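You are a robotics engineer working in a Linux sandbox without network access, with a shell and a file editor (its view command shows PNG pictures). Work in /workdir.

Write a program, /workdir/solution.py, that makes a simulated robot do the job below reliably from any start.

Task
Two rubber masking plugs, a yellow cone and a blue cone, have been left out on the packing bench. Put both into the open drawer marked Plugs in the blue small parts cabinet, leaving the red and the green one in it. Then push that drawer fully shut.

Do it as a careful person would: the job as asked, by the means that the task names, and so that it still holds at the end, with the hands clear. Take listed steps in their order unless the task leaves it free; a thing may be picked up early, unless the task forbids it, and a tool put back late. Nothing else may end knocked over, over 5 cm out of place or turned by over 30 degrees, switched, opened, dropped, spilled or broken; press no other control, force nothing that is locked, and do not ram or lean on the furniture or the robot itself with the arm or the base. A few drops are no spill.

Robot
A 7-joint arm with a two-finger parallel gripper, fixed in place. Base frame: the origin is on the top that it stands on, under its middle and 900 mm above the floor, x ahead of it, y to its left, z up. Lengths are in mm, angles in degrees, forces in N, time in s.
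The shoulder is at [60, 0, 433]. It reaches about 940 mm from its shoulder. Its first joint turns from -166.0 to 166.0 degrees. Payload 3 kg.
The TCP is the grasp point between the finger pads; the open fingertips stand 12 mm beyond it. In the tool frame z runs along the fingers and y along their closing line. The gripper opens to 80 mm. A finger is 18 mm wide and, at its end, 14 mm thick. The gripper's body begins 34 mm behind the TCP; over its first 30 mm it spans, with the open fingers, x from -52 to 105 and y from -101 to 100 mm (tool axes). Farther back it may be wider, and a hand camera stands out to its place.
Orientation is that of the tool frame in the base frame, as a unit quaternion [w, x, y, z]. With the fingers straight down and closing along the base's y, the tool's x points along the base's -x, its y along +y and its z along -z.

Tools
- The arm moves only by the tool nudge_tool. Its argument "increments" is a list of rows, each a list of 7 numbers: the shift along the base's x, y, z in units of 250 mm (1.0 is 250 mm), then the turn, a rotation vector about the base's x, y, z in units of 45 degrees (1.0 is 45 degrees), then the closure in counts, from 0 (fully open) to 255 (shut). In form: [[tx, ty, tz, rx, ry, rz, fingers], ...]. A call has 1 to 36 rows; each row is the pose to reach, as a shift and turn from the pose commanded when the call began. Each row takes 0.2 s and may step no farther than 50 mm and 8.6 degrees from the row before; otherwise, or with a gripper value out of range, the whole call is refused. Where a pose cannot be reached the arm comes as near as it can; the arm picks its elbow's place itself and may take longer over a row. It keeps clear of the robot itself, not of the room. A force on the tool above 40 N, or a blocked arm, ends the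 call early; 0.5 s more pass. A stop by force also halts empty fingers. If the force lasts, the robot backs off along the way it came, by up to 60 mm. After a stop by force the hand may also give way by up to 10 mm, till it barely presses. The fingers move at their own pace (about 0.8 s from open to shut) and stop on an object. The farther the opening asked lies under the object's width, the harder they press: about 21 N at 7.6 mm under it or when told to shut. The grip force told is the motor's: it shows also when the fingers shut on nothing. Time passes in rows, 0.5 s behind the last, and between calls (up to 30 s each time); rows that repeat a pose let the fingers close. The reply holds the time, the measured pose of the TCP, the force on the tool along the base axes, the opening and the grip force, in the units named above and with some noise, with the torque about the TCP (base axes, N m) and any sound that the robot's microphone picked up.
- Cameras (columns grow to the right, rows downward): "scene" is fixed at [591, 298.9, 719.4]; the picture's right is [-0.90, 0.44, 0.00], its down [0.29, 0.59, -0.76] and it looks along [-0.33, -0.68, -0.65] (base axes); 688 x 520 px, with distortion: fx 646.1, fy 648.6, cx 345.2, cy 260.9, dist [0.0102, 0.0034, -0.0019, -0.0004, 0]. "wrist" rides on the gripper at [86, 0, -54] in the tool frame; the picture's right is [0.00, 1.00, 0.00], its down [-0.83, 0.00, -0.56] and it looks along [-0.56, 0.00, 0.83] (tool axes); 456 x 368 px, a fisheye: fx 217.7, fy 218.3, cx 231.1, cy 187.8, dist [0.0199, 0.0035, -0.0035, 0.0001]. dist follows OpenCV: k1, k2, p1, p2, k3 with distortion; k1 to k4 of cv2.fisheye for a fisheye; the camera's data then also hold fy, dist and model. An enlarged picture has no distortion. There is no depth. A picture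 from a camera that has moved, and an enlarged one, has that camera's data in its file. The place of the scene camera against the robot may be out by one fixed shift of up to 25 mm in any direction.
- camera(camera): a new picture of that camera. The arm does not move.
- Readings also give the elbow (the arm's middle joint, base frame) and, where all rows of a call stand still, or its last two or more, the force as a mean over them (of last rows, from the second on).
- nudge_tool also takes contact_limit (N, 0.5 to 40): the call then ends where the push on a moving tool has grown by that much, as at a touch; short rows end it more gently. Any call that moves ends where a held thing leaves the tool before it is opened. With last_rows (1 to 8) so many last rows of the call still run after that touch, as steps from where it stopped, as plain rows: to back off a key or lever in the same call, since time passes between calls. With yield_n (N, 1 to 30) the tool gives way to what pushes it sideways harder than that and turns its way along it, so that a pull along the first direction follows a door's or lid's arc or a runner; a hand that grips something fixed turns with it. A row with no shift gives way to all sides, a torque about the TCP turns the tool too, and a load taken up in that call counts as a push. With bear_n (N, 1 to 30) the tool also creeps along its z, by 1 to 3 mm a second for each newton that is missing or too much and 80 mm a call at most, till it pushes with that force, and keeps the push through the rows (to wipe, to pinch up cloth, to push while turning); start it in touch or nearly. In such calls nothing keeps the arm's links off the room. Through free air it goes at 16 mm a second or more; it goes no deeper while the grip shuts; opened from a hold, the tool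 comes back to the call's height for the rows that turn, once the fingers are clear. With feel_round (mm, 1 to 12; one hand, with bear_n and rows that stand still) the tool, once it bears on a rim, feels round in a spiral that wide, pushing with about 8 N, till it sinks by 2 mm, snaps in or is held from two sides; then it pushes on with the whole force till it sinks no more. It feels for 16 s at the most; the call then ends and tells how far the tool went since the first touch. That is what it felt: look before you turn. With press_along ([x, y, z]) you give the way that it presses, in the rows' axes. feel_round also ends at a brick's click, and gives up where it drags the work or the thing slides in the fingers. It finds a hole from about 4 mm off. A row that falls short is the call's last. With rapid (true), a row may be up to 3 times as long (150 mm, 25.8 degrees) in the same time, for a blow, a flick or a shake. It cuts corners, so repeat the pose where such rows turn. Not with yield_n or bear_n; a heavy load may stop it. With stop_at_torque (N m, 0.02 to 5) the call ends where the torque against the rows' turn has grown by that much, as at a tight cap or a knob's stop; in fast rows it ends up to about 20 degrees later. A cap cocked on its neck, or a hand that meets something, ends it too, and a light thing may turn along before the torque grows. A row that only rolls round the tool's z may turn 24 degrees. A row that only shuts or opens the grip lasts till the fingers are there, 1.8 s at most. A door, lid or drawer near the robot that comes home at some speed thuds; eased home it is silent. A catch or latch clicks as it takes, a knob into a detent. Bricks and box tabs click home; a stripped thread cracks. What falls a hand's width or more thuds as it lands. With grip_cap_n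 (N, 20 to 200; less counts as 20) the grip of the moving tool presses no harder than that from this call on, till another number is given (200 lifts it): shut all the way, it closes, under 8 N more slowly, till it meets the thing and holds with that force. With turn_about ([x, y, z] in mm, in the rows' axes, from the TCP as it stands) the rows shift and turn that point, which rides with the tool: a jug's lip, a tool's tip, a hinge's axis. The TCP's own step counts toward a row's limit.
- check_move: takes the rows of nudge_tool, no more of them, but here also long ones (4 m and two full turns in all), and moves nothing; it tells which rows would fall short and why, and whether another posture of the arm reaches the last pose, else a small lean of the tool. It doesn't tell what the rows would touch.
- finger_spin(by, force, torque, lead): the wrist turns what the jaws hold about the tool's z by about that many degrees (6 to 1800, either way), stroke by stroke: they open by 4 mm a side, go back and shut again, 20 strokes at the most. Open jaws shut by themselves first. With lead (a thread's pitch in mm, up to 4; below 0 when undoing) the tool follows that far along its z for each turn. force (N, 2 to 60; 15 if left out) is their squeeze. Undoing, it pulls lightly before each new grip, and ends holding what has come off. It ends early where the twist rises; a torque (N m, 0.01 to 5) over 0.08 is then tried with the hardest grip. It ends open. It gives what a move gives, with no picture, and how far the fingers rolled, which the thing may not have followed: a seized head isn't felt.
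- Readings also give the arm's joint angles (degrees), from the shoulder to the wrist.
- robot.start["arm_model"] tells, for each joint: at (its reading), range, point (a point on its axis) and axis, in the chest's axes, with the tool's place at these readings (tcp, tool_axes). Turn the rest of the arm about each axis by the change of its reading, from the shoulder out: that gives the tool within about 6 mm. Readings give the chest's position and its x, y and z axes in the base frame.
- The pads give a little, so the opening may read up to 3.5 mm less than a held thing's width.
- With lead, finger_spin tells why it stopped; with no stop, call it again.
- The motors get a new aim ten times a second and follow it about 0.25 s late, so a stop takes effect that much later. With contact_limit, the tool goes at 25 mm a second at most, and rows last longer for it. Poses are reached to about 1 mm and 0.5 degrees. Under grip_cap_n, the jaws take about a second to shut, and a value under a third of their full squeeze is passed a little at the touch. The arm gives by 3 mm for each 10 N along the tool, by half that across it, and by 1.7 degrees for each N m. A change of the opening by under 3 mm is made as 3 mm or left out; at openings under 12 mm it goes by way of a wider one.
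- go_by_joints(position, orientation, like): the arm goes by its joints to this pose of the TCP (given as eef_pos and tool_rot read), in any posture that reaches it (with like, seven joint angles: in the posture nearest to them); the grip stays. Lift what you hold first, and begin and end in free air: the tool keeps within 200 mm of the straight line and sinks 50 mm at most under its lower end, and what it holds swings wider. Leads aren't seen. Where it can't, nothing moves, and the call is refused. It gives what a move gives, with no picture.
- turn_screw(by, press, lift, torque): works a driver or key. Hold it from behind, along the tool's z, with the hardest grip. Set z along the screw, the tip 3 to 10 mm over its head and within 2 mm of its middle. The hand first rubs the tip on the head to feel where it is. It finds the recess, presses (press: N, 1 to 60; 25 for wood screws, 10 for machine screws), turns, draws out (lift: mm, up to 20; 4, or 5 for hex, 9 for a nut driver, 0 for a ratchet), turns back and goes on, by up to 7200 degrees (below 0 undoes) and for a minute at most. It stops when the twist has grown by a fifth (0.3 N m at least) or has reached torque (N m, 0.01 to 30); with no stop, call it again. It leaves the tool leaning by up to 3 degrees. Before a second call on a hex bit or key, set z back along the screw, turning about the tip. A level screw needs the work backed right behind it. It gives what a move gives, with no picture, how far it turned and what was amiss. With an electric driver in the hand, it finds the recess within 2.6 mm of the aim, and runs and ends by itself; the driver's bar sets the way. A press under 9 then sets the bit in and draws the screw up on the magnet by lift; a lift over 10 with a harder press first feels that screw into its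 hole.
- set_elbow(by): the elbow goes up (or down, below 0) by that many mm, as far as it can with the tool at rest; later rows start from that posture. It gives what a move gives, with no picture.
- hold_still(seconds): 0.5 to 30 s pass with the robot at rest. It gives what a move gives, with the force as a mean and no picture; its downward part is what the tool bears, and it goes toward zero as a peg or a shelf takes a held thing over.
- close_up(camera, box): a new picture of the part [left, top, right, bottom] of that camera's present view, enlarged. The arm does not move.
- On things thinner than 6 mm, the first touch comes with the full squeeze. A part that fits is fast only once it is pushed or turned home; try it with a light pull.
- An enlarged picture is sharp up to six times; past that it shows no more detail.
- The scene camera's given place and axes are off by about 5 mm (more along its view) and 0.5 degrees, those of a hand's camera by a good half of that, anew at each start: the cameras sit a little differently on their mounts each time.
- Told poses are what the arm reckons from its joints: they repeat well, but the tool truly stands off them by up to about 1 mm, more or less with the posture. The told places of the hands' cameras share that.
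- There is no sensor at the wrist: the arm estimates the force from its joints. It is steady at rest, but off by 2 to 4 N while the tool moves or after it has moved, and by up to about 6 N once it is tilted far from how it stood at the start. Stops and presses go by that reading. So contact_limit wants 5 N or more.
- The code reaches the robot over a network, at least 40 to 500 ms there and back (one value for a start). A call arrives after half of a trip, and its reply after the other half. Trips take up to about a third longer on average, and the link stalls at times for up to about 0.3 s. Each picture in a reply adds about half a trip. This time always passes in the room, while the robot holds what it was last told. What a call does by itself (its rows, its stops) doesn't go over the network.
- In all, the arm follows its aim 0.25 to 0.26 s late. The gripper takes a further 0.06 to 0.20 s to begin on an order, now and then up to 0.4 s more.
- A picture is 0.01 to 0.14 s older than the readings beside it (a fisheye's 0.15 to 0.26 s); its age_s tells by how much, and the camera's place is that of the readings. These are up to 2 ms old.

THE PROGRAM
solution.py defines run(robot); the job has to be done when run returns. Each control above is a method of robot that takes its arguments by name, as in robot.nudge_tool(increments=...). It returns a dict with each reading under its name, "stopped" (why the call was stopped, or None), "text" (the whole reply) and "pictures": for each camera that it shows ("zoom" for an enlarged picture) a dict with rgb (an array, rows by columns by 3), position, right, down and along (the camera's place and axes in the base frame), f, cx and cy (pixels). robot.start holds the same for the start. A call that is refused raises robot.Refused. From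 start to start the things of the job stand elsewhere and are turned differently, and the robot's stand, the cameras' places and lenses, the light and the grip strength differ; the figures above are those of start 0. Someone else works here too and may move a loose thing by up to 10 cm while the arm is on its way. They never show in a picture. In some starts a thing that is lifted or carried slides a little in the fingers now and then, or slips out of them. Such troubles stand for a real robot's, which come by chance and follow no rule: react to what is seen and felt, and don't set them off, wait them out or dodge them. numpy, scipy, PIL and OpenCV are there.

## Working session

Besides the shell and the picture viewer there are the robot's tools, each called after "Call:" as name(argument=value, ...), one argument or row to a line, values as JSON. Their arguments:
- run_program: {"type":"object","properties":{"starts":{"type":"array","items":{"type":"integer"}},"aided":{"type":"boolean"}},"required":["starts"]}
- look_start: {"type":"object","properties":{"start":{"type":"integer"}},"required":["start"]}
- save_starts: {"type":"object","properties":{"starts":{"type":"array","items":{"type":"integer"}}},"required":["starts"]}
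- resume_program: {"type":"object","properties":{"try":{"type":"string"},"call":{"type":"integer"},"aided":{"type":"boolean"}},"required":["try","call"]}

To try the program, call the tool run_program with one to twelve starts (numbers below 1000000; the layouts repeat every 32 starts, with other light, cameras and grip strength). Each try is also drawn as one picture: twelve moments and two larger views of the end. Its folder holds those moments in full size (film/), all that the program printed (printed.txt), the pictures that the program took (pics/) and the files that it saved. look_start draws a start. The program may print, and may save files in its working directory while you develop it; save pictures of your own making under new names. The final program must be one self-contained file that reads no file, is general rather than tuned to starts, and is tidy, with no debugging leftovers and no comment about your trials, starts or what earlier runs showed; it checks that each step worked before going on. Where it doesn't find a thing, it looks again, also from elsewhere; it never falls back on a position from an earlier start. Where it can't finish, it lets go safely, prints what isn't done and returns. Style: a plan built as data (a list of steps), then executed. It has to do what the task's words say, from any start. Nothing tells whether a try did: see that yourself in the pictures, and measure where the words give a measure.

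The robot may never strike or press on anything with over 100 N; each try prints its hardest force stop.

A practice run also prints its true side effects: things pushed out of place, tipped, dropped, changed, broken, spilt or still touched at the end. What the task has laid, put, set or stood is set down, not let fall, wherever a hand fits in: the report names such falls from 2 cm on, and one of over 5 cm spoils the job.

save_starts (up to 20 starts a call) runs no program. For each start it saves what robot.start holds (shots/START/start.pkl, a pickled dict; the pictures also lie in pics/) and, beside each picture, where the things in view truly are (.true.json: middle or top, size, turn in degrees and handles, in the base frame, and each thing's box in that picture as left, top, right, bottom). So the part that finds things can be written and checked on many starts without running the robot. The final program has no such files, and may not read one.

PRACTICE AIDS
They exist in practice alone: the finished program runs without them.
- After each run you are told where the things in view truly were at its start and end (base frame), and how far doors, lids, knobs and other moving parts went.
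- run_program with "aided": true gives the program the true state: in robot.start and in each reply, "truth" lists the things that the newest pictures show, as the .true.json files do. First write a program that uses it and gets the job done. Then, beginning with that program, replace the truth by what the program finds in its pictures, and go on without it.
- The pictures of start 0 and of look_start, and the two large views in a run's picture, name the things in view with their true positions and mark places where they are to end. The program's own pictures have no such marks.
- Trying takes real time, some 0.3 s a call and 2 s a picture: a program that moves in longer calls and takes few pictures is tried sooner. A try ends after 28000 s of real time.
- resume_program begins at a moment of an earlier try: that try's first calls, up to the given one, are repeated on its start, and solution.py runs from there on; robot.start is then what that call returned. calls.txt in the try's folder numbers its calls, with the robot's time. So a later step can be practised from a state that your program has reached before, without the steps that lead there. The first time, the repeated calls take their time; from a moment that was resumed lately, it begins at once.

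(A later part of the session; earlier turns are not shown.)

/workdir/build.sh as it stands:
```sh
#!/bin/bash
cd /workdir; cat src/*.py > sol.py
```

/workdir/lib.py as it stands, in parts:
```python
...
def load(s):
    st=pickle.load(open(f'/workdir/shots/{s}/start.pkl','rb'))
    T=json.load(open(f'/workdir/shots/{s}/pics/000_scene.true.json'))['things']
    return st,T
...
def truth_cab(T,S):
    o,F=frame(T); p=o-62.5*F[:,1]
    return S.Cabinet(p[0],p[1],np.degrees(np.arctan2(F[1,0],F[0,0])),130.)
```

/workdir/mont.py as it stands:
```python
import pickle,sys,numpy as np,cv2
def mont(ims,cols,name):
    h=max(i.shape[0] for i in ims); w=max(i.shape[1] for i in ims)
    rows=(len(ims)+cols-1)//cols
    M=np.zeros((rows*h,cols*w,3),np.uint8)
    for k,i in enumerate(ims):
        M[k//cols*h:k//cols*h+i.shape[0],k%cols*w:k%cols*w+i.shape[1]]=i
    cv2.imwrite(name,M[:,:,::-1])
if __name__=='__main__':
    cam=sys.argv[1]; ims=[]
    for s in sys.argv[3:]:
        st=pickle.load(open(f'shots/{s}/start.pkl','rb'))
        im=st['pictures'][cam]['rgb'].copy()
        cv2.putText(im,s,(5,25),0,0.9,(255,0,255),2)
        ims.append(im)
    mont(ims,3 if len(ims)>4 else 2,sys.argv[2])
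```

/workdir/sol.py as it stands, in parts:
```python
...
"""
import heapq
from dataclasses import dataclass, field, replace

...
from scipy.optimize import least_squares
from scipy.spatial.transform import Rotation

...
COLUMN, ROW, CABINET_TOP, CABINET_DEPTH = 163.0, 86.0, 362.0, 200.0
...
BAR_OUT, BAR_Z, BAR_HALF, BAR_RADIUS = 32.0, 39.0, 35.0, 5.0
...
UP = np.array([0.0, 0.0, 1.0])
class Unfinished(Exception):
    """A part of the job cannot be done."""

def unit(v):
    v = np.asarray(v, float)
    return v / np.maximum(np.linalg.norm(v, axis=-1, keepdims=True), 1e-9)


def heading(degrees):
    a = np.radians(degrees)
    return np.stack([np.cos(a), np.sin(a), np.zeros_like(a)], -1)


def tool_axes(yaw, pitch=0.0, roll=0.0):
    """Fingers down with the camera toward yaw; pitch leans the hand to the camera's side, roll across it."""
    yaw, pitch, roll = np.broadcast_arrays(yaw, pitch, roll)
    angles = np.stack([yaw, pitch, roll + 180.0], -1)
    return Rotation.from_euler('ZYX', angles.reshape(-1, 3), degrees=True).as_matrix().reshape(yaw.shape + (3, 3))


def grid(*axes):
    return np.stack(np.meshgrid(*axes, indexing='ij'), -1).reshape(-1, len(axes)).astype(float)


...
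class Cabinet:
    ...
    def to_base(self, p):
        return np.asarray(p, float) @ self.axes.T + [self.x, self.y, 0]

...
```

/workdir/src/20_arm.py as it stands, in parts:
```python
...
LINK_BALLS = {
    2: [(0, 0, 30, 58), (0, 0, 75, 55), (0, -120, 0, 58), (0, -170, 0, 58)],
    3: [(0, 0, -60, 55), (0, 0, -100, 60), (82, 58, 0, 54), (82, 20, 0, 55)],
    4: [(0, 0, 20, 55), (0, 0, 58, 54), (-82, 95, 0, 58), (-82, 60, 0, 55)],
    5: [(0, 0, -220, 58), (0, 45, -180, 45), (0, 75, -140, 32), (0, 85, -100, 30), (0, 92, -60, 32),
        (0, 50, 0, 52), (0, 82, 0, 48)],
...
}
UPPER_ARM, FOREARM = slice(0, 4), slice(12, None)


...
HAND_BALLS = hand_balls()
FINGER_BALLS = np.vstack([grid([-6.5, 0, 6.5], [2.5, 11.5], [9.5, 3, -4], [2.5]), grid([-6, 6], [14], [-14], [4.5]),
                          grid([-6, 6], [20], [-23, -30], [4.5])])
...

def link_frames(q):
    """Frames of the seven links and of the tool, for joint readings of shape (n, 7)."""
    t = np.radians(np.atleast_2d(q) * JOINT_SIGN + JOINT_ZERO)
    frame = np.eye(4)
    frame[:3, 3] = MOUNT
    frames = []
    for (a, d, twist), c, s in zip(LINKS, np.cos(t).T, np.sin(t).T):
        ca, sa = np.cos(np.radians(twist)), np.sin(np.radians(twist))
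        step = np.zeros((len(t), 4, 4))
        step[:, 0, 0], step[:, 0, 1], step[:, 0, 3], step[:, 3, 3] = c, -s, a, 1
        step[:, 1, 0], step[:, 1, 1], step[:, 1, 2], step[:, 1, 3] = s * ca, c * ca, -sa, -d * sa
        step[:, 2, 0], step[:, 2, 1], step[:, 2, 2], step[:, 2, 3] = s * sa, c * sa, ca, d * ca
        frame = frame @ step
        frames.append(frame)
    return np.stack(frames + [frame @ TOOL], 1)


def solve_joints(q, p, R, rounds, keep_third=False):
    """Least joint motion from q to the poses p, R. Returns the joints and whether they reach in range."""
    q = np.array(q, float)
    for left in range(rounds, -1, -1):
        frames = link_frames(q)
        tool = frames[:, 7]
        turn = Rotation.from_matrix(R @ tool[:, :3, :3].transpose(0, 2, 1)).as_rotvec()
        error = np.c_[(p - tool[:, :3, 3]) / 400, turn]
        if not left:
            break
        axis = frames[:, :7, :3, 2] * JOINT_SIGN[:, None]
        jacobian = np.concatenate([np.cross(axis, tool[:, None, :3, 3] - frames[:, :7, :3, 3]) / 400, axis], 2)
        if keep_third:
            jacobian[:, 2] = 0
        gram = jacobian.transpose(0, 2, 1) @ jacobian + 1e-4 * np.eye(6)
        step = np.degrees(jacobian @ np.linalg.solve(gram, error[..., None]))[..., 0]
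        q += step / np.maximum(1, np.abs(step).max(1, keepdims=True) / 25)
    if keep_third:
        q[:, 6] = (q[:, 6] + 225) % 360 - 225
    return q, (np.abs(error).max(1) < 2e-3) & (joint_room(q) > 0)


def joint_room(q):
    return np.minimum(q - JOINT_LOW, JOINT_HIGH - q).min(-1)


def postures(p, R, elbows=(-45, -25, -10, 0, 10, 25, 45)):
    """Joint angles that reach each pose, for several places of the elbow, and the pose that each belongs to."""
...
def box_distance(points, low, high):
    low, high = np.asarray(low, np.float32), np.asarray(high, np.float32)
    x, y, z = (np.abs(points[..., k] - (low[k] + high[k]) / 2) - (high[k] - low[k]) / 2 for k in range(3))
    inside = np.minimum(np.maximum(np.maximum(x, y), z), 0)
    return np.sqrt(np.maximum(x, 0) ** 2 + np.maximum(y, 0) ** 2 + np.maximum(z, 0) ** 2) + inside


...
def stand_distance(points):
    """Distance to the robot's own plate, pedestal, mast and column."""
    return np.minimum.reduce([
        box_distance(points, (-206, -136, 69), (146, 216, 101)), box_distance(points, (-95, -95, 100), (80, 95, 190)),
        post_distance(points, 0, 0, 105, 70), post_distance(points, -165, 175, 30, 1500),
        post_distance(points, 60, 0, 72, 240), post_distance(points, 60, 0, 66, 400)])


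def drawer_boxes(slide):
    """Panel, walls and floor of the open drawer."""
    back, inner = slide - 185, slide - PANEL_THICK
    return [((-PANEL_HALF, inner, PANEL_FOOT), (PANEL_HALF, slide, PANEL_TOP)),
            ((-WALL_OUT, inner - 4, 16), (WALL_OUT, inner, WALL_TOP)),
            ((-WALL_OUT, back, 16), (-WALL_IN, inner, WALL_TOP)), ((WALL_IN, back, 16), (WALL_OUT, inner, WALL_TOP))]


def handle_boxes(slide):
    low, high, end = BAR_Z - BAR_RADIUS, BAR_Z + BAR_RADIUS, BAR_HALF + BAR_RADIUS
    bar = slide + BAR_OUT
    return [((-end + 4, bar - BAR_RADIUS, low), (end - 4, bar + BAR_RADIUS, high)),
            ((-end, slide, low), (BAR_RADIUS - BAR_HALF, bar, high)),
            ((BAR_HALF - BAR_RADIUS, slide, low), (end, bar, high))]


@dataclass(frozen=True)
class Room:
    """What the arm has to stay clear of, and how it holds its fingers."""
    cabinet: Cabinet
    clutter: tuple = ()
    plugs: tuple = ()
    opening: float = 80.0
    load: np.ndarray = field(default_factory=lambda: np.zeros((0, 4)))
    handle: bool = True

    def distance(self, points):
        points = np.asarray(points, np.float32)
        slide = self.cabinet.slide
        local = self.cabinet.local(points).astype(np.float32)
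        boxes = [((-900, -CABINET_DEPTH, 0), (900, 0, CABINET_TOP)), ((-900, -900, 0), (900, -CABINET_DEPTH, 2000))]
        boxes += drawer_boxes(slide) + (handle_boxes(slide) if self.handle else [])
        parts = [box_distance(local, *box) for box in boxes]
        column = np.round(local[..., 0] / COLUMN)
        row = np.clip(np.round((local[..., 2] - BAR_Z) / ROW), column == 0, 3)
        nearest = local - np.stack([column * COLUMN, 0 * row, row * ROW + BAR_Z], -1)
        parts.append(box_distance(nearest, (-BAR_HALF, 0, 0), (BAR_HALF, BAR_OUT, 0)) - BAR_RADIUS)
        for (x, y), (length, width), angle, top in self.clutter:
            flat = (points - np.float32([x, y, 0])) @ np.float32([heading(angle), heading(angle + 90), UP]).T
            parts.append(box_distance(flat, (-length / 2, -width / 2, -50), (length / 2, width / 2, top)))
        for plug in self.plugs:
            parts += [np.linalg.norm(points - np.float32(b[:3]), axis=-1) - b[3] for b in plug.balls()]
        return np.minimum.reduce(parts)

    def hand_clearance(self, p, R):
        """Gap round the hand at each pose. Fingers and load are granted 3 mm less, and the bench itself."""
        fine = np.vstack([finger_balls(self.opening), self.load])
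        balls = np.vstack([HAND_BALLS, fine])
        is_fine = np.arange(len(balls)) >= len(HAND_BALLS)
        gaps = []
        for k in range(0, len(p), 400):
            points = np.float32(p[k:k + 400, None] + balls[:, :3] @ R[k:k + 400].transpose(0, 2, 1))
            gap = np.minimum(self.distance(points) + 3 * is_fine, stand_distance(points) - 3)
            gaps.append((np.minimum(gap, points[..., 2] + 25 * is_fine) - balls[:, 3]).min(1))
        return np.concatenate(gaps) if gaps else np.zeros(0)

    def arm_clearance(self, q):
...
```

View /workdir/v/a.png

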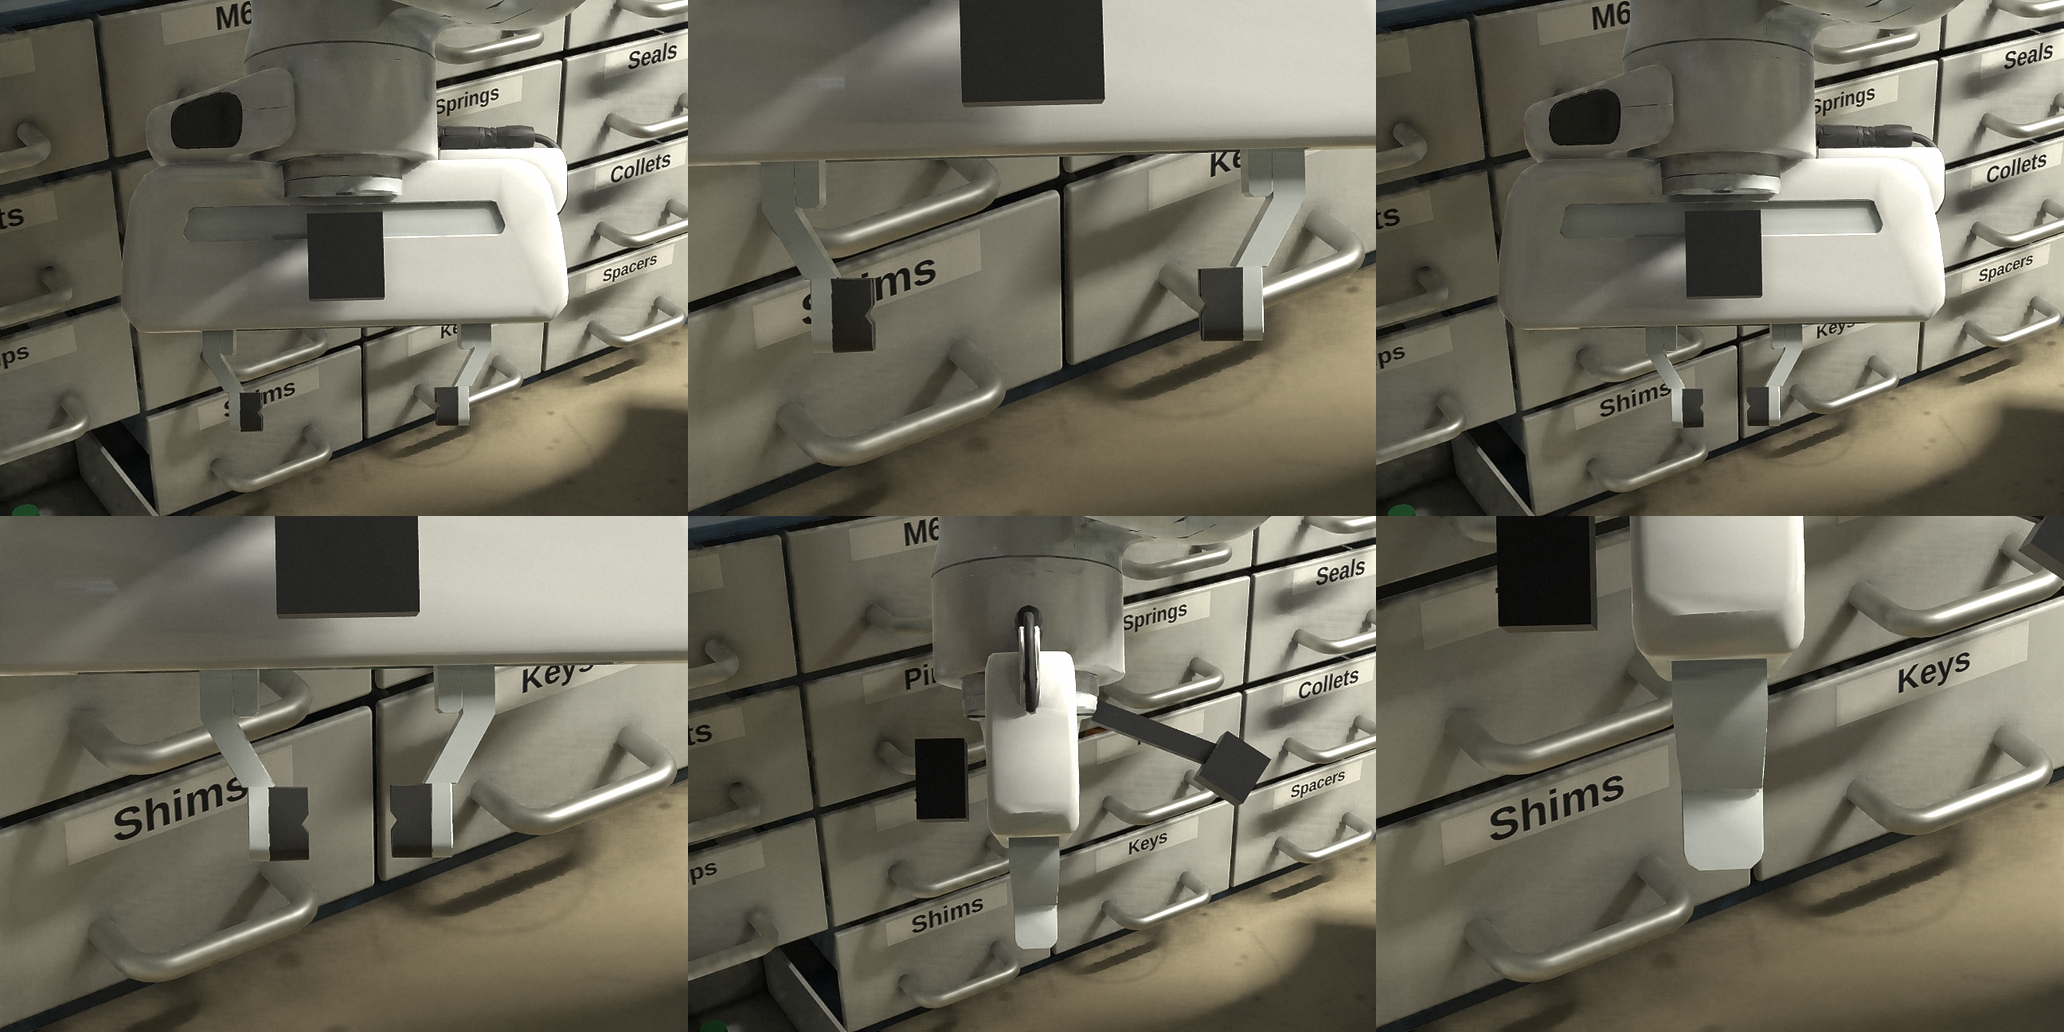

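```bash
cd /workdir && python - <<'E'
s=open('src/20_arm.py').read()
a=s.index("FINGER_BALLS = ");b=s.index("def link_frames")
s=s[:a]+'''FINGER_BALLS = np.vstack([grid([-6.5, 6.5], [2.5, 11.5], [9.5, 3, -3], [2.5]), grid([0], [7], [5], [7]),
                          grid([-5, 5], [14], [-10], [5]), grid([-5, 5], [17.5], [-17], [5]),
                          grid([-5, 5], [19.5], [-24, -30], [5.5])])


def finger_balls(*openings):
    one = np.vstack([FINGER_BALLS + [0, opening / 2, 0, 0] for opening in openings])
    return np.vstack([one, one * [1, -1, 1, 1]])


'''+s[b:]
s=s.replace('''def solve_joints(''','''def tool_pose(q):
    tool = link_frames(q)[:, 7]
    return tool[:, :3, 3], tool[:, :3, :3]


def solve_joints(''')
a=s.index("@dataclass(frozen=True)\nclass Room")
s=s[:a]+'''@dataclass(frozen=True)
class Room:
    """What the arm has to stay clear of, with the openings that its fingers take and the plug that they hold."""
    cabinet: Cabinet
    clutter: tuple = ()
    plugs: tuple = ()
    openings: tuple = (80.0,)
    load: Plug = None
    handle: bool = True

    def distance(self, points):
        points = np.asarray(points, np.float32)
        slide = self.cabinet.slide
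        local = self.cabinet.local(points).astype(np.float32)
        boxes = [((-900, -CABINET_DEPTH, 0), (900, 0, CABINET_TOP)), ((-900, -900, 0), (900, -CABINET_DEPTH, 2000))]
        boxes += drawer_boxes(slide) + (handle_boxes(slide) if self.handle else [])
        parts = [box_distance(local, *box) for box in boxes]
        column = np.round(local[..., 0] / COLUMN)
        row = np.clip(np.round((local[..., 2] - BAR_Z) / ROW), column == 0, 3)
        nearest = local - np.stack([column * COLUMN, 0 * row, row * ROW + BAR_Z], -1)
        parts.append(box_distance(nearest, (-BAR_HALF, 0, 0), (BAR_HALF, BAR_OUT, 0)) - BAR_RADIUS)
        for (x, y), (length, width), angle, top in self.clutter:
            flat = (points - np.float32([x, y, 0])) @ np.float32([heading(angle), heading(angle + 90), UP]).T
            parts.append(box_distance(flat, (-length / 2, -width / 2, -50), (length / 2, width / 2, top)))
        for plug in self.plugs:
            parts += [np.linalg.norm(points - np.float32(b[:3]), axis=-1) - b[3] for b in plug.balls()]
        return np.minimum.reduce(parts)

    def hand_clearance(self, p, R):
        """Gap round the hand at each pose. Fingers and load may come closer, above all to the bench."""
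        groups = [HAND_BALLS, finger_balls(*self.openings)] + ([self.load.balls()] if self.load else [])
        balls = np.vstack(groups)
        part = np.repeat(np.arange(len(groups)), [len(group) for group in groups])
        gaps = [np.zeros(0)]
        for k in range(0, len(p), 400):
            points = np.float32(p[k:k + 400, None] + balls[:, :3] @ R[k:k + 400].transpose(0, 2, 1))
            gap = np.minimum(self.distance(points) + 3 * (part > 0), stand_distance(points) - 2) - balls[:, 3]
            bench = (points[..., 2] - balls[:, 3]) * np.where(part == 1, 8, 1) + 99 * (part == 2)
            gaps.append(np.minimum(gap, bench).min(1))
        return np.concatenate(gaps)

    def arm_clearance(self, q):
        """Gap round the links for each posture, less a reserve for the elbow's drift."""
        frames = link_frames(q)
        radii = np.concatenate([np.array(b)[:, 3] for b in LINK_BALLS.values()])
        points = np.concatenate([frames[:, k - 1, None, :3, 3] + np.array(b)[:, :3] @ frames[:, k - 1, :3, :3].mT
                                 for k, b in LINK_BALLS.items()], 1)
        outer = (np.minimum(self.distance(points), points[..., 2]) - radii).min(1)
        wrist, wrist_radii = points[:, FOREARM], radii[FOREARM]
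        stand = (stand_distance(wrist) - wrist_radii).min(1)
        apart = np.linalg.norm(wrist[:, 3:, None] - points[:, None, UPPER_ARM], axis=-1)
        own = (apart - wrist_radii[3:, None] - radii[UPPER_ARM]).min((1, 2))
        return np.minimum.reduce([outer, stand, own]) - ARM_RESERVE

    def clearance(self, q):
        return np.minimum(self.arm_clearance(q), self.hand_clearance(*tool_pose(q)))
'''
s=s.replace("UPPER_ARM, FOREARM = slice(0, 4), slice(12, None)","UPPER_ARM, FOREARM = slice(0, 4), slice(12, None)\nARM_RESERVE = 6.0")
open('src/20_arm.py','w').write(s)
s=open('src/10_head.py').read()
s=s.replace("import heapq\n","").replace("from dataclasses import dataclass, field, replace","from dataclasses import dataclass, replace").replace("from scipy.spatial.transform","from scipy.sparse.csgraph import dijkstra\nfrom scipy.spatial.transform")
open('src/10_head.py','w').write(s)
E
cat > src/30_plan.py <<'E'


# ---------------------------------------------------------------- finding ways for the arm

ROOMY, TRAVEL_GAP, TRAVEL_HEIGHT = 25.0, 18.0, 100.0


@dataclass(frozen=True)
class Way:
    """Postures to go through by the joints, then tool poses that lead on into a tight place."""
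    room: Room
    route: np.ndarray
    p: np.ndarray
    R: np.ndarray
    gap: float
    choice: int


def way_out(room, q, straight=0.0):
    """Small steps from a tight posture to a roomy one, the first mm straight up. Gives postures and least gap."""
    rng = np.random.default_rng(0)
    shifts = unit(np.vstack([UP, *(UP + lean * heading(room.cabinet.yaw + np.arange(0, 360, 45))
                                   for lean in (0.4, 1.2, 5))]))
    paths, cost, gaps = q[None, None], np.zeros(1), room.clearance(q[None])[:, None]
    for _ in range(60):
        p, R = tool_pose(paths[:, -1])
        if gaps[0, -1] >= ROOMY and p[0, 2] >= TRAVEL_HEIGHT:
            return paths[0], gaps[0].min()
        step = np.clip(gaps[0, -1] + 2, 5, 14)
        shift = np.vstack([shifts, shifts[rng.integers(len(shifts), size=45)]])
        turn = np.vstack([0 * shifts, unit(rng.normal(size=(45, 3))) * step * 0.3])
        beam, move = grid(np.arange(len(p)), np.arange(1 if straight > 0 else len(shift))).astype(int).T
        straight -= step
        target = p[beam] + step * shift[move]
        q, ok = solve_joints(paths[beam, -1], target,
                             Rotation.from_rotvec(turn[move], degrees=True).as_matrix() @ R[beam], 3)
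        gap = room.clearance(q)
        total = (cost[beam] + step * (3 * np.exp(-gap / 4) + 0.1 * (1 - shift[move, 2]))
                 + 0.4 * np.linalg.norm(turn[move], axis=1) + 2 * np.exp(-joint_room(q) / 3))
        keep = np.argsort(total - np.minimum(gap, ROOMY + 3) - 0.2 * target[:, 2])
        keep = keep[(ok & (gap > min(gaps[0, 0], 0) - 3))[keep]][:5]
        if not len(keep):
            break
        paths = np.concatenate([paths[beam[keep]], q[keep, None]], 1)
        cost, gaps = total[keep], np.c_[gaps[beam[keep]], gap[keep]]
    return paths[0], -np.inf


def waypoints(room):
    """Roomy postures over the bench."""
    rng = np.random.default_rng(0)
    u, v, z, yaw, pitch = rng.uniform([-300, 150, 120, 0, -35], [100, 320, 460, 360, 35], (260, 5)).T
    q, _ = postures(room.cabinet.to_base(np.c_[u, v, z]), tool_axes(yaw, pitch), (-30, 0, 30))
    return rng.permutation(q[room.clearance(q) > ROOMY])[:300]


def joint_line_free(room, a, b):
    """Whether a move by the joints keeps its distance, its height and, with a load, stays over the bench."""
    q = np.linspace(a, b, 2 + int(np.abs(b - a).max() / 3))
    _, v, z = room.cabinet.local(tool_pose(q)[0]).T
    if z.min() < min(TRAVEL_HEIGHT, z[0], z[-1]) - 10 or (room.load and v.max() > max(330, v[0], v[-1])):
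        return False
    gap = room.clearance(q)
    return gap.min() >= min(TRAVEL_GAP, gap[0] - 1, gap[-1] - 1)


def find_route(room, start, goal):
    """Postures that lead from start to goal by free joint moves, or None."""
    if joint_line_free(room, start, goal):
        return goal[None]
    nodes = np.vstack([start, goal, waypoints(room)])
    p = tool_pose(nodes)[0]
    length = (np.abs(nodes[:, None] - nodes).max(2) + 0.25 * np.linalg.norm(p[:, None] - p, axis=2) + 20)
    free = set()
    for _ in range(400):
        before = dijkstra(length, indices=1, return_predecessors=True)[1]
        if before[0] < 0:
            break
        chain = [0]
        while chain[-1] != 1:
            chain.append(before[chain[-1]])
        for a, b in zip(chain, chain[1:]):
            if (a, b) not in free and not joint_line_free(room, nodes[a], nodes[b]):
                length[a, b] = length[b, a] = 0
                break
            free.add((a, b))
        else:
            return nodes[chain[1:]]
    return None


def rank_poses(room, p, R, cost, enough, near):
    """Postures for the most promising poses, best first by gap (up to enough), cost and way from near."""
    hand = room.hand_clearance(p, R)
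    short = np.argsort(cost - np.minimum(hand, enough))[:350]
    q, pose = postures(p[short], R[short])
    pose = short[pose]
    gap = np.minimum(hand[pose], room.arm_clearance(q))
    merit = (np.minimum(gap, enough) + 0.02 * np.minimum(gap, 40) - cost[pose] - 0.02 * np.abs(q - near).max(1)
             - 4 * np.exp(-joint_room(q) / 6) - 0.02 * np.abs(q[:, 2]))
    order = np.argsort(-merit)
    return q[order], pose[order], gap[order], merit[order]


def find_way(room, start, ranked, least, straight=0.0):
    """The way to the best of the ranked postures that can be reached with a gap of least all along."""
    tried, found = [], []
    for q, pose, gap, merit in zip(*ranked):
        if len(tried) >= 10 or (found and merit < max(f[0] for f in found) + 1):
            break
        if gap < least or any(np.abs(q - other).max() < 12 for other in tried):
            continue
        tried.append(q)
        path, path_gap = way_out(room, q, straight)
        route = find_route(room, start, path[-1]) if path_gap >= least else None
        if route is not None:
            found.append((merit - max(0, min(gap, 8) - path_gap),
                          Way(room, route, *tool_pose(path[::-1]), path_gap, pose)))
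    return max(found, key=lambda f: f[0])[1] if found else None
E
cat > src/40_robot.py <<'E'


# ---------------------------------------------------------------- driving the robot

TOUCH = 8.0


class Arm:
    """The robot's controls in terms of poses. It keeps the trail by which it entered a tight place."""

    def __init__(self, robot):
        self.robot, self.reading, self.opening, self.trail = robot, robot.start, 80.0, []

    @property
    def p(self):
        return np.array(self.reading['eef_pos'], float)

    @property
    def R(self):
        return Rotation.from_quat(self.reading['tool_rot'], scalar_first=True).as_matrix()

    @property
    def q(self):
        return np.array(self.reading['joint angles'], float)

    @property
    def width(self):
        return self.reading['grip_width']

    def follow(self, p, R, **limits):
        """Move the tool through poses that lie close together. Tells whether nothing stopped it."""
        for k in range(0, len(p), 30):
            shift = (np.asarray(p[k:k + 30]) - self.p) / 250
            turn = Rotation.from_matrix(np.asarray(R[k:k + 30]) @ self.R.T).as_rotvec(degrees=True) / 45
            rows = np.c_[shift, turn, np.full(len(shift), round(255 * (1 - self.opening / 80)))]
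            self.reading = self.robot.nudge_tool(increments=rows.tolist(), **limits)
            if self.reading['stopped']:
                return False
        return True

    def move(self, p, step=20.0, **limits):
        line = np.linspace(self.p, p, 2 + int(np.linalg.norm(p - self.p) / step))[1:]
        return self.follow(line, [self.R] * len(line), **limits)

    def grip(self, opening):
        self.opening = opening
        self.follow([self.p] * 3, [self.R] * 3)

    def travel(self, route):
        """Go through postures by the joints, in parts so short that the tool keeps to the planned line."""
        for goal in route:
            for q in np.linspace(self.q, goal, 2 + int(np.abs(goal - self.q)[:6].max() / 50))[1:]:
                p, R = tool_pose(q)
                orientation = Rotation.from_matrix(R[0]).as_quat(scalar_first=True)
                try:
                    self.reading = self.robot.go_by_joints(position=p[0].tolist(), orientation=orientation.tolist(),
                                                           like=q.tolist())
                except self.robot.Refused as refusal:
                    raise Setback(f'a move was refused ({refusal})') from None
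                if self.reading['stopped']:
                    raise Setback(f"a move was stopped ({self.reading['stopped']})")

    def enter(self, room, p, R):
        """Feel along poses into a tight place, a few at a time, as long as the links stay clear."""
        for k in range(0, len(p), 8):
            q = self.q[None]
            for pose in zip(p[k:k + 8], R[k:k + 8]):
                q, _ = solve_joints(q, *pose, 3)
                if room.arm_clearance(q)[0] < -ARM_RESERVE:
                    raise Setback('the arm has drifted into a posture that leaves no room')
            poses = [(self.p, self.R), *zip(p[k:k + 8], R[k:k + 8])]
            free = self.follow(p[k:k + 8], R[k:k + 8], contact_limit=TOUCH)
            self.trail += poses[:int(np.argmin([np.linalg.norm(pose[0] - self.p) for pose in poses]))]
            if not free:
                return False
        return True

    def leave(self):
        """Go back along the trail."""
        for _ in range(4):
            if not self.trail:
                return
            p, R = zip(*self.trail[::-1])
            if self.follow(p, R):
                self.trail = []
            else:
                del self.trail[len(p) - int(np.argmin(np.linalg.norm(np.array(p) - self.p, axis=1))):]
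        raise Unfinished('the hand cannot get back out')
E
python - <<'E'
s=open('/workdir/src/10_head.py').read()
s=s.replace('''def unit(v):''','''class Setback(Exception):
    """An attempt went wrong; the step can be tried again."""


def unit(v):''')
open('/workdir/src/10_head.py','w').write(s)
E
./build.sh && cat > t_plan.py <<'E'
from lib import *
import sol as S,time,sys
np.set_printoptions(precision=0)
for s in range(0,32,3):
    st,T=load(s);cab=truth_cab(T,S)
    room=S.Room(cab)
    q=np.array(st['joint angles'])
    p,R=S.tool_pose(q);p[0,2]=480;q=S.solve_joints(q[None],p,R,15)[0][0]
    for wish in [(-60,230,330,90,15),(-130,210,230,180,0),(-90,210,230,0,10),(0,160,170,270,-19)]:
        t0=time.time()
        G=S.grid([0,-50,50],[0,40,80],[0,50,100],[0,-20,20,-40,40],[0,-15,15])
        X=G+wish;cost=np.abs(G)@[.05,.05,.05,.15,.1]
        r=S.rank_poses(room,cab.to_base(X[:,:3]),S.tool_axes(cab.yaw+X[:,3],X[:,4]),cost,40,q)
        t1=time.time()
        w=S.find_way(room,q,r,25)
        print(s,G[w.choice],len(w.route),len(w.p),round(w.gap),w.route[-1],'%.1f %.1f'%(t1-t0,time.time()-t1));q=w.route[-1]
E
python t_plan.py
```

```text
0 [0. 0. 0. 0. 0.] 1 1 156 [-45. -24.  45. 155.   3.  42.  86.] 0.2 0.0
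0 [  0.   0.   0.   0. -15.] 1 1 72 [-10.  -6.   0. 159.  -4.  42.  -7.] 0.2 0.0
0 [0. 0. 0. 0. 0.] 1 1 77 [ -10.   -3.    0.  155.   -3.   37. -187.] 0.2 0.0
0 [0. 0. 0. 0. 0.] 1 1 46 [-13.  18.   0. 141. -49.  25. -57.] 0.2 0.0
3 [  0.   0.   0.   0. -15.] 1 1 62 [ 93. -26.   0. 161.   0.  44.  93.] 0.2 0.0
3 [ 50.   0.   0.   0. -15.] 1 1 73 [ 89.  -6.   0. 158.  -0.  42.  -0.] 0.2 0.0
3 [ 0.  0.  0.  0. 15.] 1 1 72 [  89.   -2.    0.  153.   -0.   54. -180.] 0.2 0.0
3 [0. 0. 0. 0. 0.] 1 1 46 [ 83.  13.   0. 149. -51.  25. -49.] 0.2 0.0
6 [0. 0. 0. 0. 0.] 1 1 156 [-45. -24.  45. 155.   3.  42.  86.] 0.2 0.0
6 [  0.   0.   0.   0. -15.] 1 1 72 [-10.  -6.   0. 159.  -4.  42.  -7.] 0.2 0.0
6 [0. 0. 0. 0. 0.] 1 1 77 [ -10.   -3.    0.  155.   -3.   37. -187.] 0.2 0.0
6 [0. 0. 0. 0. 0.] 1 1 46 [-13.  18.   0. 141. -49.  25. -57.] 0.2 0.0
9 [0. 0. 0. 0. 0.] 1 1 170 [-77. -15.  25. 152. -13.  41.  92.] 0.2 0.0
9 [  0.   0.   0.   0. -15.] 1 1 72 [-61.  -2.   0. 154.  -6.  43. -11.] 0.2 0.0
9 [0. 0. 0. 0. 0.] 1 1 77 [ -60.    1.    0.  151.   -4.   38. -191.] 0.2 0.0
9 [0. 0. 0. 0. 0.] 1 1 46 [-63.  20.   0. 137. -49.  24. -63.] 0.2 0.0
12 [  0.   0.   0.   0. -15.] 1 1 163 [  1.  -9.   0. 146.   0.  44.  91.] 0.2 0.0
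12 [0. 0. 0. 0. 0.] 1 1 72 [ -2.  -5.   0. 161.   0.  24.  -2.] 0.2 0.0
12 [0. 0. 0. 0. 0.] 1 1 77 [  -2.    4.    0.  147.   -0.   39. -181.] 0.2 0.0
12 [0. 0. 0. 0. 0.] 1 1 46 [ -5.  22.   0. 133. -41.  29. -58.] 0.2 0.0
15 [50.  0.  0.  0.  0.] 1 1 148 [-54. -23.   0. 160. -22.  43.  97.] 0.2 0.0
15 [ 50.   0.   0.   0. -15.] 1 1 73 [-63. -10.   0. 163.  -7.  41. -12.] 0.2 0.0
15 [ 0.  0.  0.  0. 15.] 1 1 72 [ -19.   -8.  -45.  158.  -16.   53. -185.] 0.2 0.0
15 [0. 0. 0. 0. 0.] 1 1 46 [-70.  11.   0. 152. -65.  19. -53.] 0.2 0.0
18 [0. 0. 0. 0. 0.] 1 1 158 [-26. -19.  25. 155. -10.  43.  95.] 0.2 0.0
18 [  0.   0.   0.   0. -15.] 1 1 72 [-10.  -6.   0. 159.  -4.  42.  -7.] 0.2 0.0
18 [0. 0. 0. 0. 0.] 1 1 77 [ -10.   -3.    0.  155.   -3.   37. -187.] 0.2 0.0
18 [0. 0. 0. 0. 0.] 1 1 46 [-13.  18.   0. 141. -49.  25. -57.] 0.2 0.0
21 [50.  0.  0.  0.  0.] 1 1 148 [-54. -23.   0. 160. -22.  43.  97.] 0.2 0.0
21 [ 50.   0.   0.   0. -15.] 1 1 73 [-63. -10.   0. 163.  -7.  41. -12.] 0.2 0.0
21 [ 0.  0.  0.  0. 15.] 1 1 72 [ -19.   -8.  -45.  158.  -16.   53. -185.] 0.2 0.0
21 [0. 0. 0. 0. 0.] 1 1 46 [-70.  11.   0. 152. -65.  19. -53.] 0.2 0.0
24 [  0.   0.   0.   0. -15.] 1 1 163 [ -6.  -9.   0. 145.   0.  44.  84.] 0.2 0.0
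24 [0. 0. 0. 0. 0.] 1 1 72 [-10.  -4.   0. 160.   0.  24. -10.] 0.2 0.0
24 [0. 0. 0. 0. 0.] 1 1 77 [  -8.    4.    0.  146.   -2.   40. -187.] 0.2 0.0
24 [0. 0. 0. 0. 0.] 1 1 46 [-11.  23.   0. 133. -43.  28. -62.] 0.2 0.0
27 [50.  0.  0.  0.  0.] 1 1 148 [-54. -23.   0. 160. -22.  43.  97.] 0.2 0.0
27 [ 50.   0.   0.   0. -15.] 1 1 73 [-63. -10.   0. 163.  -7.  41. -12.] 0.2 0.0
27 [ 0.  0.  0.  0. 15.] 1 1 72 [ -19.   -8.  -45.  158.  -16.   53. -185.] 0.2 0.0
27 [0. 0. 0. 0. 0.] 1 1 46 [-70.  11.   0. 152. -65.  19. -53.] 0.2 0.0
30 [0. 0. 0. 0. 0.] 1 1 170 [  5. -20.  45. 151.  -2.  44.  95.] 0.2 0.0
30 [  0.   0.   0.   0. -15.] 1 1 72 [ 42.  -4.   0. 157.  -1.  43.  -2.] 0.2 0.0
30 [0. 0. 0. 0. 0.] 1 1 77 [  42.   -1.    0.  153.   -1.   38. -182.] 0.2 0.0
30 [0. 0. 0. 0. 0.] 1 1 46 [ 38.  19.   0. 139. -45.  27. -56.] 0.2 0.0
```

```bash
cd /workdir && mkdir -p dev && cat > dev/gather.py <<'E'


import pickle
np.set_printoptions(precision=1,suppress=True,linewidth=200)
def truth_things(r):
    t=r['truth']
    return t
def run(robot):
    T=robot.start['truth']
    if isinstance(T,dict): print(T.keys())
    things=T if isinstance(T,list) else sum([v if isinstance(v,list) else v['things'] for v in T.values()],[])
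    d=[t for t in things if t['name']=='plugs parts drawer'][0]
    a=unit(d['axis']);c=np.array(d['centre'])-62.5*a
    cab=Cabinet(c[0],c[1],np.degrees(np.arctan2(a[1],a[0]))-90,130.)
    arm=Arm(robot);room=Room(cab);shots=[]
    arm.move(np.array([*arm.p[:2],480.]),40)
    for wish in [(-60,230,330,90,10),(-130,210,230,180,0),(0,160,170,270,-19),(-90,210,230,0,10)]:
        G=grid([0,-50,50],[0,40,80],[0,50,100],[0,-20,20,-40,40],[0,-15,15])
        X=G+wish;cost=np.abs(G)@[.05,.05,.05,.15,.1]
        w=find_way(room,arm.q,rank_poses(room,cab.to_base(X[:,:3]),tool_axes(cab.yaw+X[:,3],X[:,4]),cost,40,arm.q),25)
        arm.travel(w.route)
        print(w.route[-1],arm.q-w.route[-1],arm.p-w.p[-1],arm.reading['t'])
        r=robot.camera(camera='wrist')
        shots.append(dict(pic=r['pictures']['wrist'],truth=r.get('truth'),p=arm.p,R=arm.R,q=arm.q))
    pickle.dump(shots,open('shots.pkl','wb'))
E
cat sol.py dev/gather.py > solution.py
```

```text
(no output)
```

Call:
run_program(
  starts=[0,3],
  aided=true,
)

```text
start 0: the program ran to its end; ended at 16 s after 9 calls; force stops 0; side effects: none; picture: runs/009_start0/film.png
truly, at the start (base frame, mm): masking cone middle [159.0, -74.0, 13.0], turned -170.0 degrees; parts plugs top [513.0, -245.0, 21.0], turned 180.0 degrees; masking cone middle [365.0, -154.0, 13.0], turned 130.0 degrees; plugs parts drawer middle [513.0, -211.0, 40.0], slid to 130.0 (shut 0.0, open 152.0); size six parts drawer middle [350.0, -341.0, 298.0], slid to 0.0 (shut 0.0, open 152.0); size eight parts drawer middle [187.0, -341.0, 298.0], slid to 0.0 (shut 0.0, open 152.0); pins parts drawer middle [350.0, -341.0, 212.0], slid to 0.0 (shut 0.0, open 152.0); springs parts drawer middle [187.0, -341.0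, 212.0], slid to 0.0 (shut 0.0, open 152.0); size five parts drawer middle [513.0, -341.0, 298.0], slid to 0.0 (shut 0.0, open 152.0); rivets parts drawer middle [513.0, -341.0, 212.0], slid to 0.0 (shut 0.0, open 152.0); ties parts drawer middle [350.0, -341.0, 126.0], slid to 0.0 (shut 0.0, open 152.0); size ten parts drawer middle [24.0, -341.0, 298.0], slid to 0.0 (shut 0.0, open 152.0); tips parts drawer middle [187.0, -341.0, 126.0], slid to 0.0 (shut 0.0, open 152.0); spray nozzle middle [188.0, -337.0, 128.0], turned 168.0 degrees; seals parts drawer middle [24.0, -341.0, 212.0], slid to 0.0 (shut 0.0, open 152.0); clips parts drawer middle [513.0, -341.0, 126.0], slid to 0.0 (shut 0.0, open 152.0)
truly, at the end (base frame, mm): masking cone middle [159.0, -74.0, 13.0], turned -170.0 degrees; parts plugs top [513.0, -245.0, 21.0], turned 180.0 degrees; masking cone middle [365.0, -154.0, 13.0], turned 130.0 degrees; plugs parts drawer middle [513.0, -211.0, 40.0], slid to 130.0 (shut 0.0, open 152.0); packing paper wad middle [532.0, 35.0, 21.0]; masking cone middle [516.0, -204.0, 34.0], turned -180.0 degrees; pins parts drawer middle [350.0, -341.0, 212.0], slid to 0.0 (shut 0.0, open 152.0); rivets parts drawer middle [513.0, -341.0, 212.0], slid to 0.0 (shut 0.0, open 152.0); size six parts drawer middle [350.0, -341.0, 298.0], slid to 0.0 (shut 0.0, open 152.0); size five parts drawer middle [513.0, -341.0, 298.0], slid to 0.0 (shut 0.0, open 152.0); sample box middle [221.0, 20.0, 22.0], turned 170.0 degrees; ties parts drawer middle [350.0, -341.0, 126.0], slid to 0.0 (shut 0.0, open 152.0); clips parts drawer middle [513.0, -341.0, 126.0], slid to 0.0 (shut 0.0, open 152.0); masking cone middle [512.0, -285.0, 34.0], turned 177.0 degrees; shims parts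 drawer middle [350.0, -341.0, 40.0], slid to 0.0 (shut 0.0, open 152.0); springs parts drawer middle [187.0, -341.0, 212.0], slid to 0.0 (shut 0.0, open 152.0)
truly, parts that move: plugs parts drawer slides from 0 (shut) to 152 (open) mm: 130 at the start, 130 to 130 on the way, 130 at the end; size six parts drawer slides from 0 (shut) to 152 (open) mm: 0 at the start, 0 to 0 on the way, 0 at the end; size eight parts drawer slides from 0 (shut) to 152 (open) mm: 0 at the start, 0 to 0 on the way, 0 at the end; pins parts drawer slides from 0 (shut) to 152 (open) mm: 0 at the start, 0 to 0 on the way, 0 at the end; springs parts drawer slides from 0 (shut) to 152 (open) mm: 0 at the start, 0 to 0 on the way, 0 at the end; size five parts drawer slides from 0 (shut) to 152 (open) mm: 0 at the start, 0 to 0 on the way, 0 at the end; rivets parts drawer slides from 0 (shut) to 152 (open) mm: 0 at the start, 0 to 0 on the way, 0 at the end; ties parts drawer slides from 0 (shut) to 152 (open) mm: 0 at the start, 0 to 0 on the way, 0 at the end
[-13.1 -17.9  10.  154.5 -10.2  42.9  93.9] [-1.7 -0.1  1.9  0.1  0.9 -0.1 -0.7] [-0.3  0.5  0.2] 5.5
[-10.2  -6.2   0.  159.   -3.9  42.1  -7. ] [ 4.1  0.1 -4.1 -0.1 -0.9  0.1  0.6] [ 0.6  0.3 -0.3] 9.0
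[-13.5  17.5   0.  141.3 -49.5  24.6 -57.5] [ 1.   0.1 -0.8 -0.1  0.6 -0.  -0.3] [ 0.3  0.3 -0.3] 11.4
[  -9.5   -2.6    0.   155.3   -2.7   37.2 -187.2] [-6.  -0.2  6.   0.3  0.5 -0.3 -0.4] [-0.3 -0.  -0. ] 15.6

start 3: the program ran to its end; ended at 15 s after 11 calls; force stops 0; side effects: none; picture: runs/009_start3/film.png
truly, at the start (base frame, mm): masking cone middle [155.0, 106.0, 13.0], turned -20.0 degrees; parts plugs top [245.0, 413.0, 21.0], turned -90.0 degrees; masking cone middle [76.0, 293.0, 13.0], turned 0.0 degrees; plugs parts drawer middle [211.0, 413.0, 40.0], slid to 130.0 (shut 0.0, open 152.0); packing paper wad middle [-35.0, 432.0, 21.0]; size four parts drawer middle [341.0, 576.0, 298.0], slid to 0.0 (shut 0.0, open 152.0); size five parts drawer middle [341.0, 413.0, 298.0], slid to 0.0 (shut 0.0, open 152.0); shipping carton middle [10.0, 710.0, 50.0], turned -90.0 degrees; circlips parts drawer middle [341.0, 576.0, 212.0], slid to 0.0 (shut 0.0, open 152.0); rivets parts drawer middle [341.0, 413.0, 212.0], slid to 0.0 (shut 0.0, open 152.0); masking cone middle [204.0, 416.0, 34.0], turned -90.0 degrees; size three parts drawer middle [341.0, 739.0, 298.0], slid to 0.0 (shut 0.0, open 152.0); sample box middle [-20.0, 279.0, 22.0], turned -100.0 degrees; lamps parts drawer middle [341.0, 576.0, 126.0], slid to 0.0 (shut 0.0, open 152.0)
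truly, at the end (base frame, mm): masking cone middle [155.0, 106.0, 13.0], turned -20.0 degrees; parts plugs top [245.0, 413.0, 21.0], turned -90.0 degrees; masking cone middle [76.0, 293.0, 13.0], turned 0.0 degrees; plugs parts drawer middle [211.0, 413.0, 40.0], slid to 130.0 (shut 0.0, open 152.0); sample box middle [-20.0, 279.0, 22.0], turned -100.0 degrees; packing paper wad middle [-35.0, 432.0, 21.0]; masking cone middle [204.0, 416.0, 34.0], turned -90.0 degrees; pins parts drawer middle [341.0, 250.0, 212.0], slid to 0.0 (shut 0.0, open 152.0); rivets parts drawer middle [341.0, 413.0, 212.0], slid to 0.0 (shut 0.0, open 152.0); size six parts drawer middle [341.0, 250.0, 298.0], slid to 0.0 (shut 0.0, open 152.0); size five parts drawer middle [341.0, 413.0, 298.0], slid to 0.0 (shut 0.0, open 152.0); ties parts drawer middle [341.0, 250.0, 126.0], slid to 0.0 (shut 0.0, open 152.0); clips parts drawer middle [341.0, 413.0, 126.0], slid to 0.0 (shut 0.0, open 152.0); masking cone middle [285.0, 412.0, 34.0], turned -93.0 degrees; shims parts drawer middle [341.0, 250.0, 40.0], slid to -0.0 (shut 0.0, open 152.0); springs parts drawer middle [341.0, 87.0, 212.0], slid to 0.0 (shut 0.0, open 152.0)
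truly, parts that move: plugs parts drawer slides from 0 (shut) to 152 (open) mm: 130 at the start, 130 to 130 on the way, 130 at the end; size four parts drawer slides from 0 (shut) to 152 (open) mm: 0 at the start, 0 to 0 on the way, 0 at the end; size five parts drawer slides from 0 (shut) to 152 (open) mm: 0 at the start, 0 to 0 on the way, 0 at the end; circlips parts drawer slides from 0 (shut) to 152 (open) mm: 0 at the start, 0 to 0 on the way, 0 at the end; rivets parts drawer slides from 0 (shut) to 152 (open) mm: 0 at the start, 0 to 0 on the way, 0 at the end; size three parts drawer slides from 0 (shut) to 152 (open) mm: 0 at the start, 0 to 0 on the way, 0 at the end; lamps parts drawer slides from 0 (shut) to 152 (open) mm: 0 at the start, 0 to 0 on the way, 0 at the end; size six parts drawer slides from 0 (shut) to 152 (open) mm: 0 at the start, 0 to 0 on the way, 0 at the end
[ 91.  -25.6   0.  161.3   7.1  44.5  85.9] [ 1.6 -0.1 -1.7  0.1 -0.9 -0.2  0.6] [-0.1 -0.1 -0.1] 3.4
[ 89.4  -5.6   0.  158.1  -0.2  42.4  -0.4] [ 0.1  0.2 -0.1 -0.2  0.2  0.3 -0.4] [-0.2  0.3 -0.3] 6.6
[ 83.3  12.7   0.  148.9 -51.   24.6 -48.8] [ 0.5 -0.  -0.5 -0.   0.  -0.2 -0.2] [0.1 0.4 0. ] 9.8
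[  89.5   -1.7    0.   152.8   -0.3   53.9 -180.3] [-7.7 -0.1  7.8  0.2  0.4 -0.3 -0.3] [-0.4 -0.  -0.2] 14.9
```

```bash
cd /workdir && python - <<'E'
from lib import *
from mont import mont
ims=[]
for s in (0,3):
    S=pickle.load(open(f'runs/009_start{s}/shots.pkl','rb'))
    ims+=[x['pic']['rgb'] for x in S]
print(type(S[0]['truth']),str(S[0]['truth'])[:300])
mont(ims,4,'v/a.png')
E
```

```text
<class 'list'> [{'name': 'masking cone', 'centre': [155.0, 106.0, 13.0], 'size': [22.0, 22.0, 26.0], 'yaw': -20.0, 'tilt': 0, 'foot_top_z': [0.0, 26.0]}, {'name': 'parts plugs', 'top': [245.0, 413.0, 21.0], 'size': [100.0, 170.0], 'yaw': -90.0}, {'name': 'masking cone', 'centre': [76.0, 293.0, 13.0], 'size': [22.0
```

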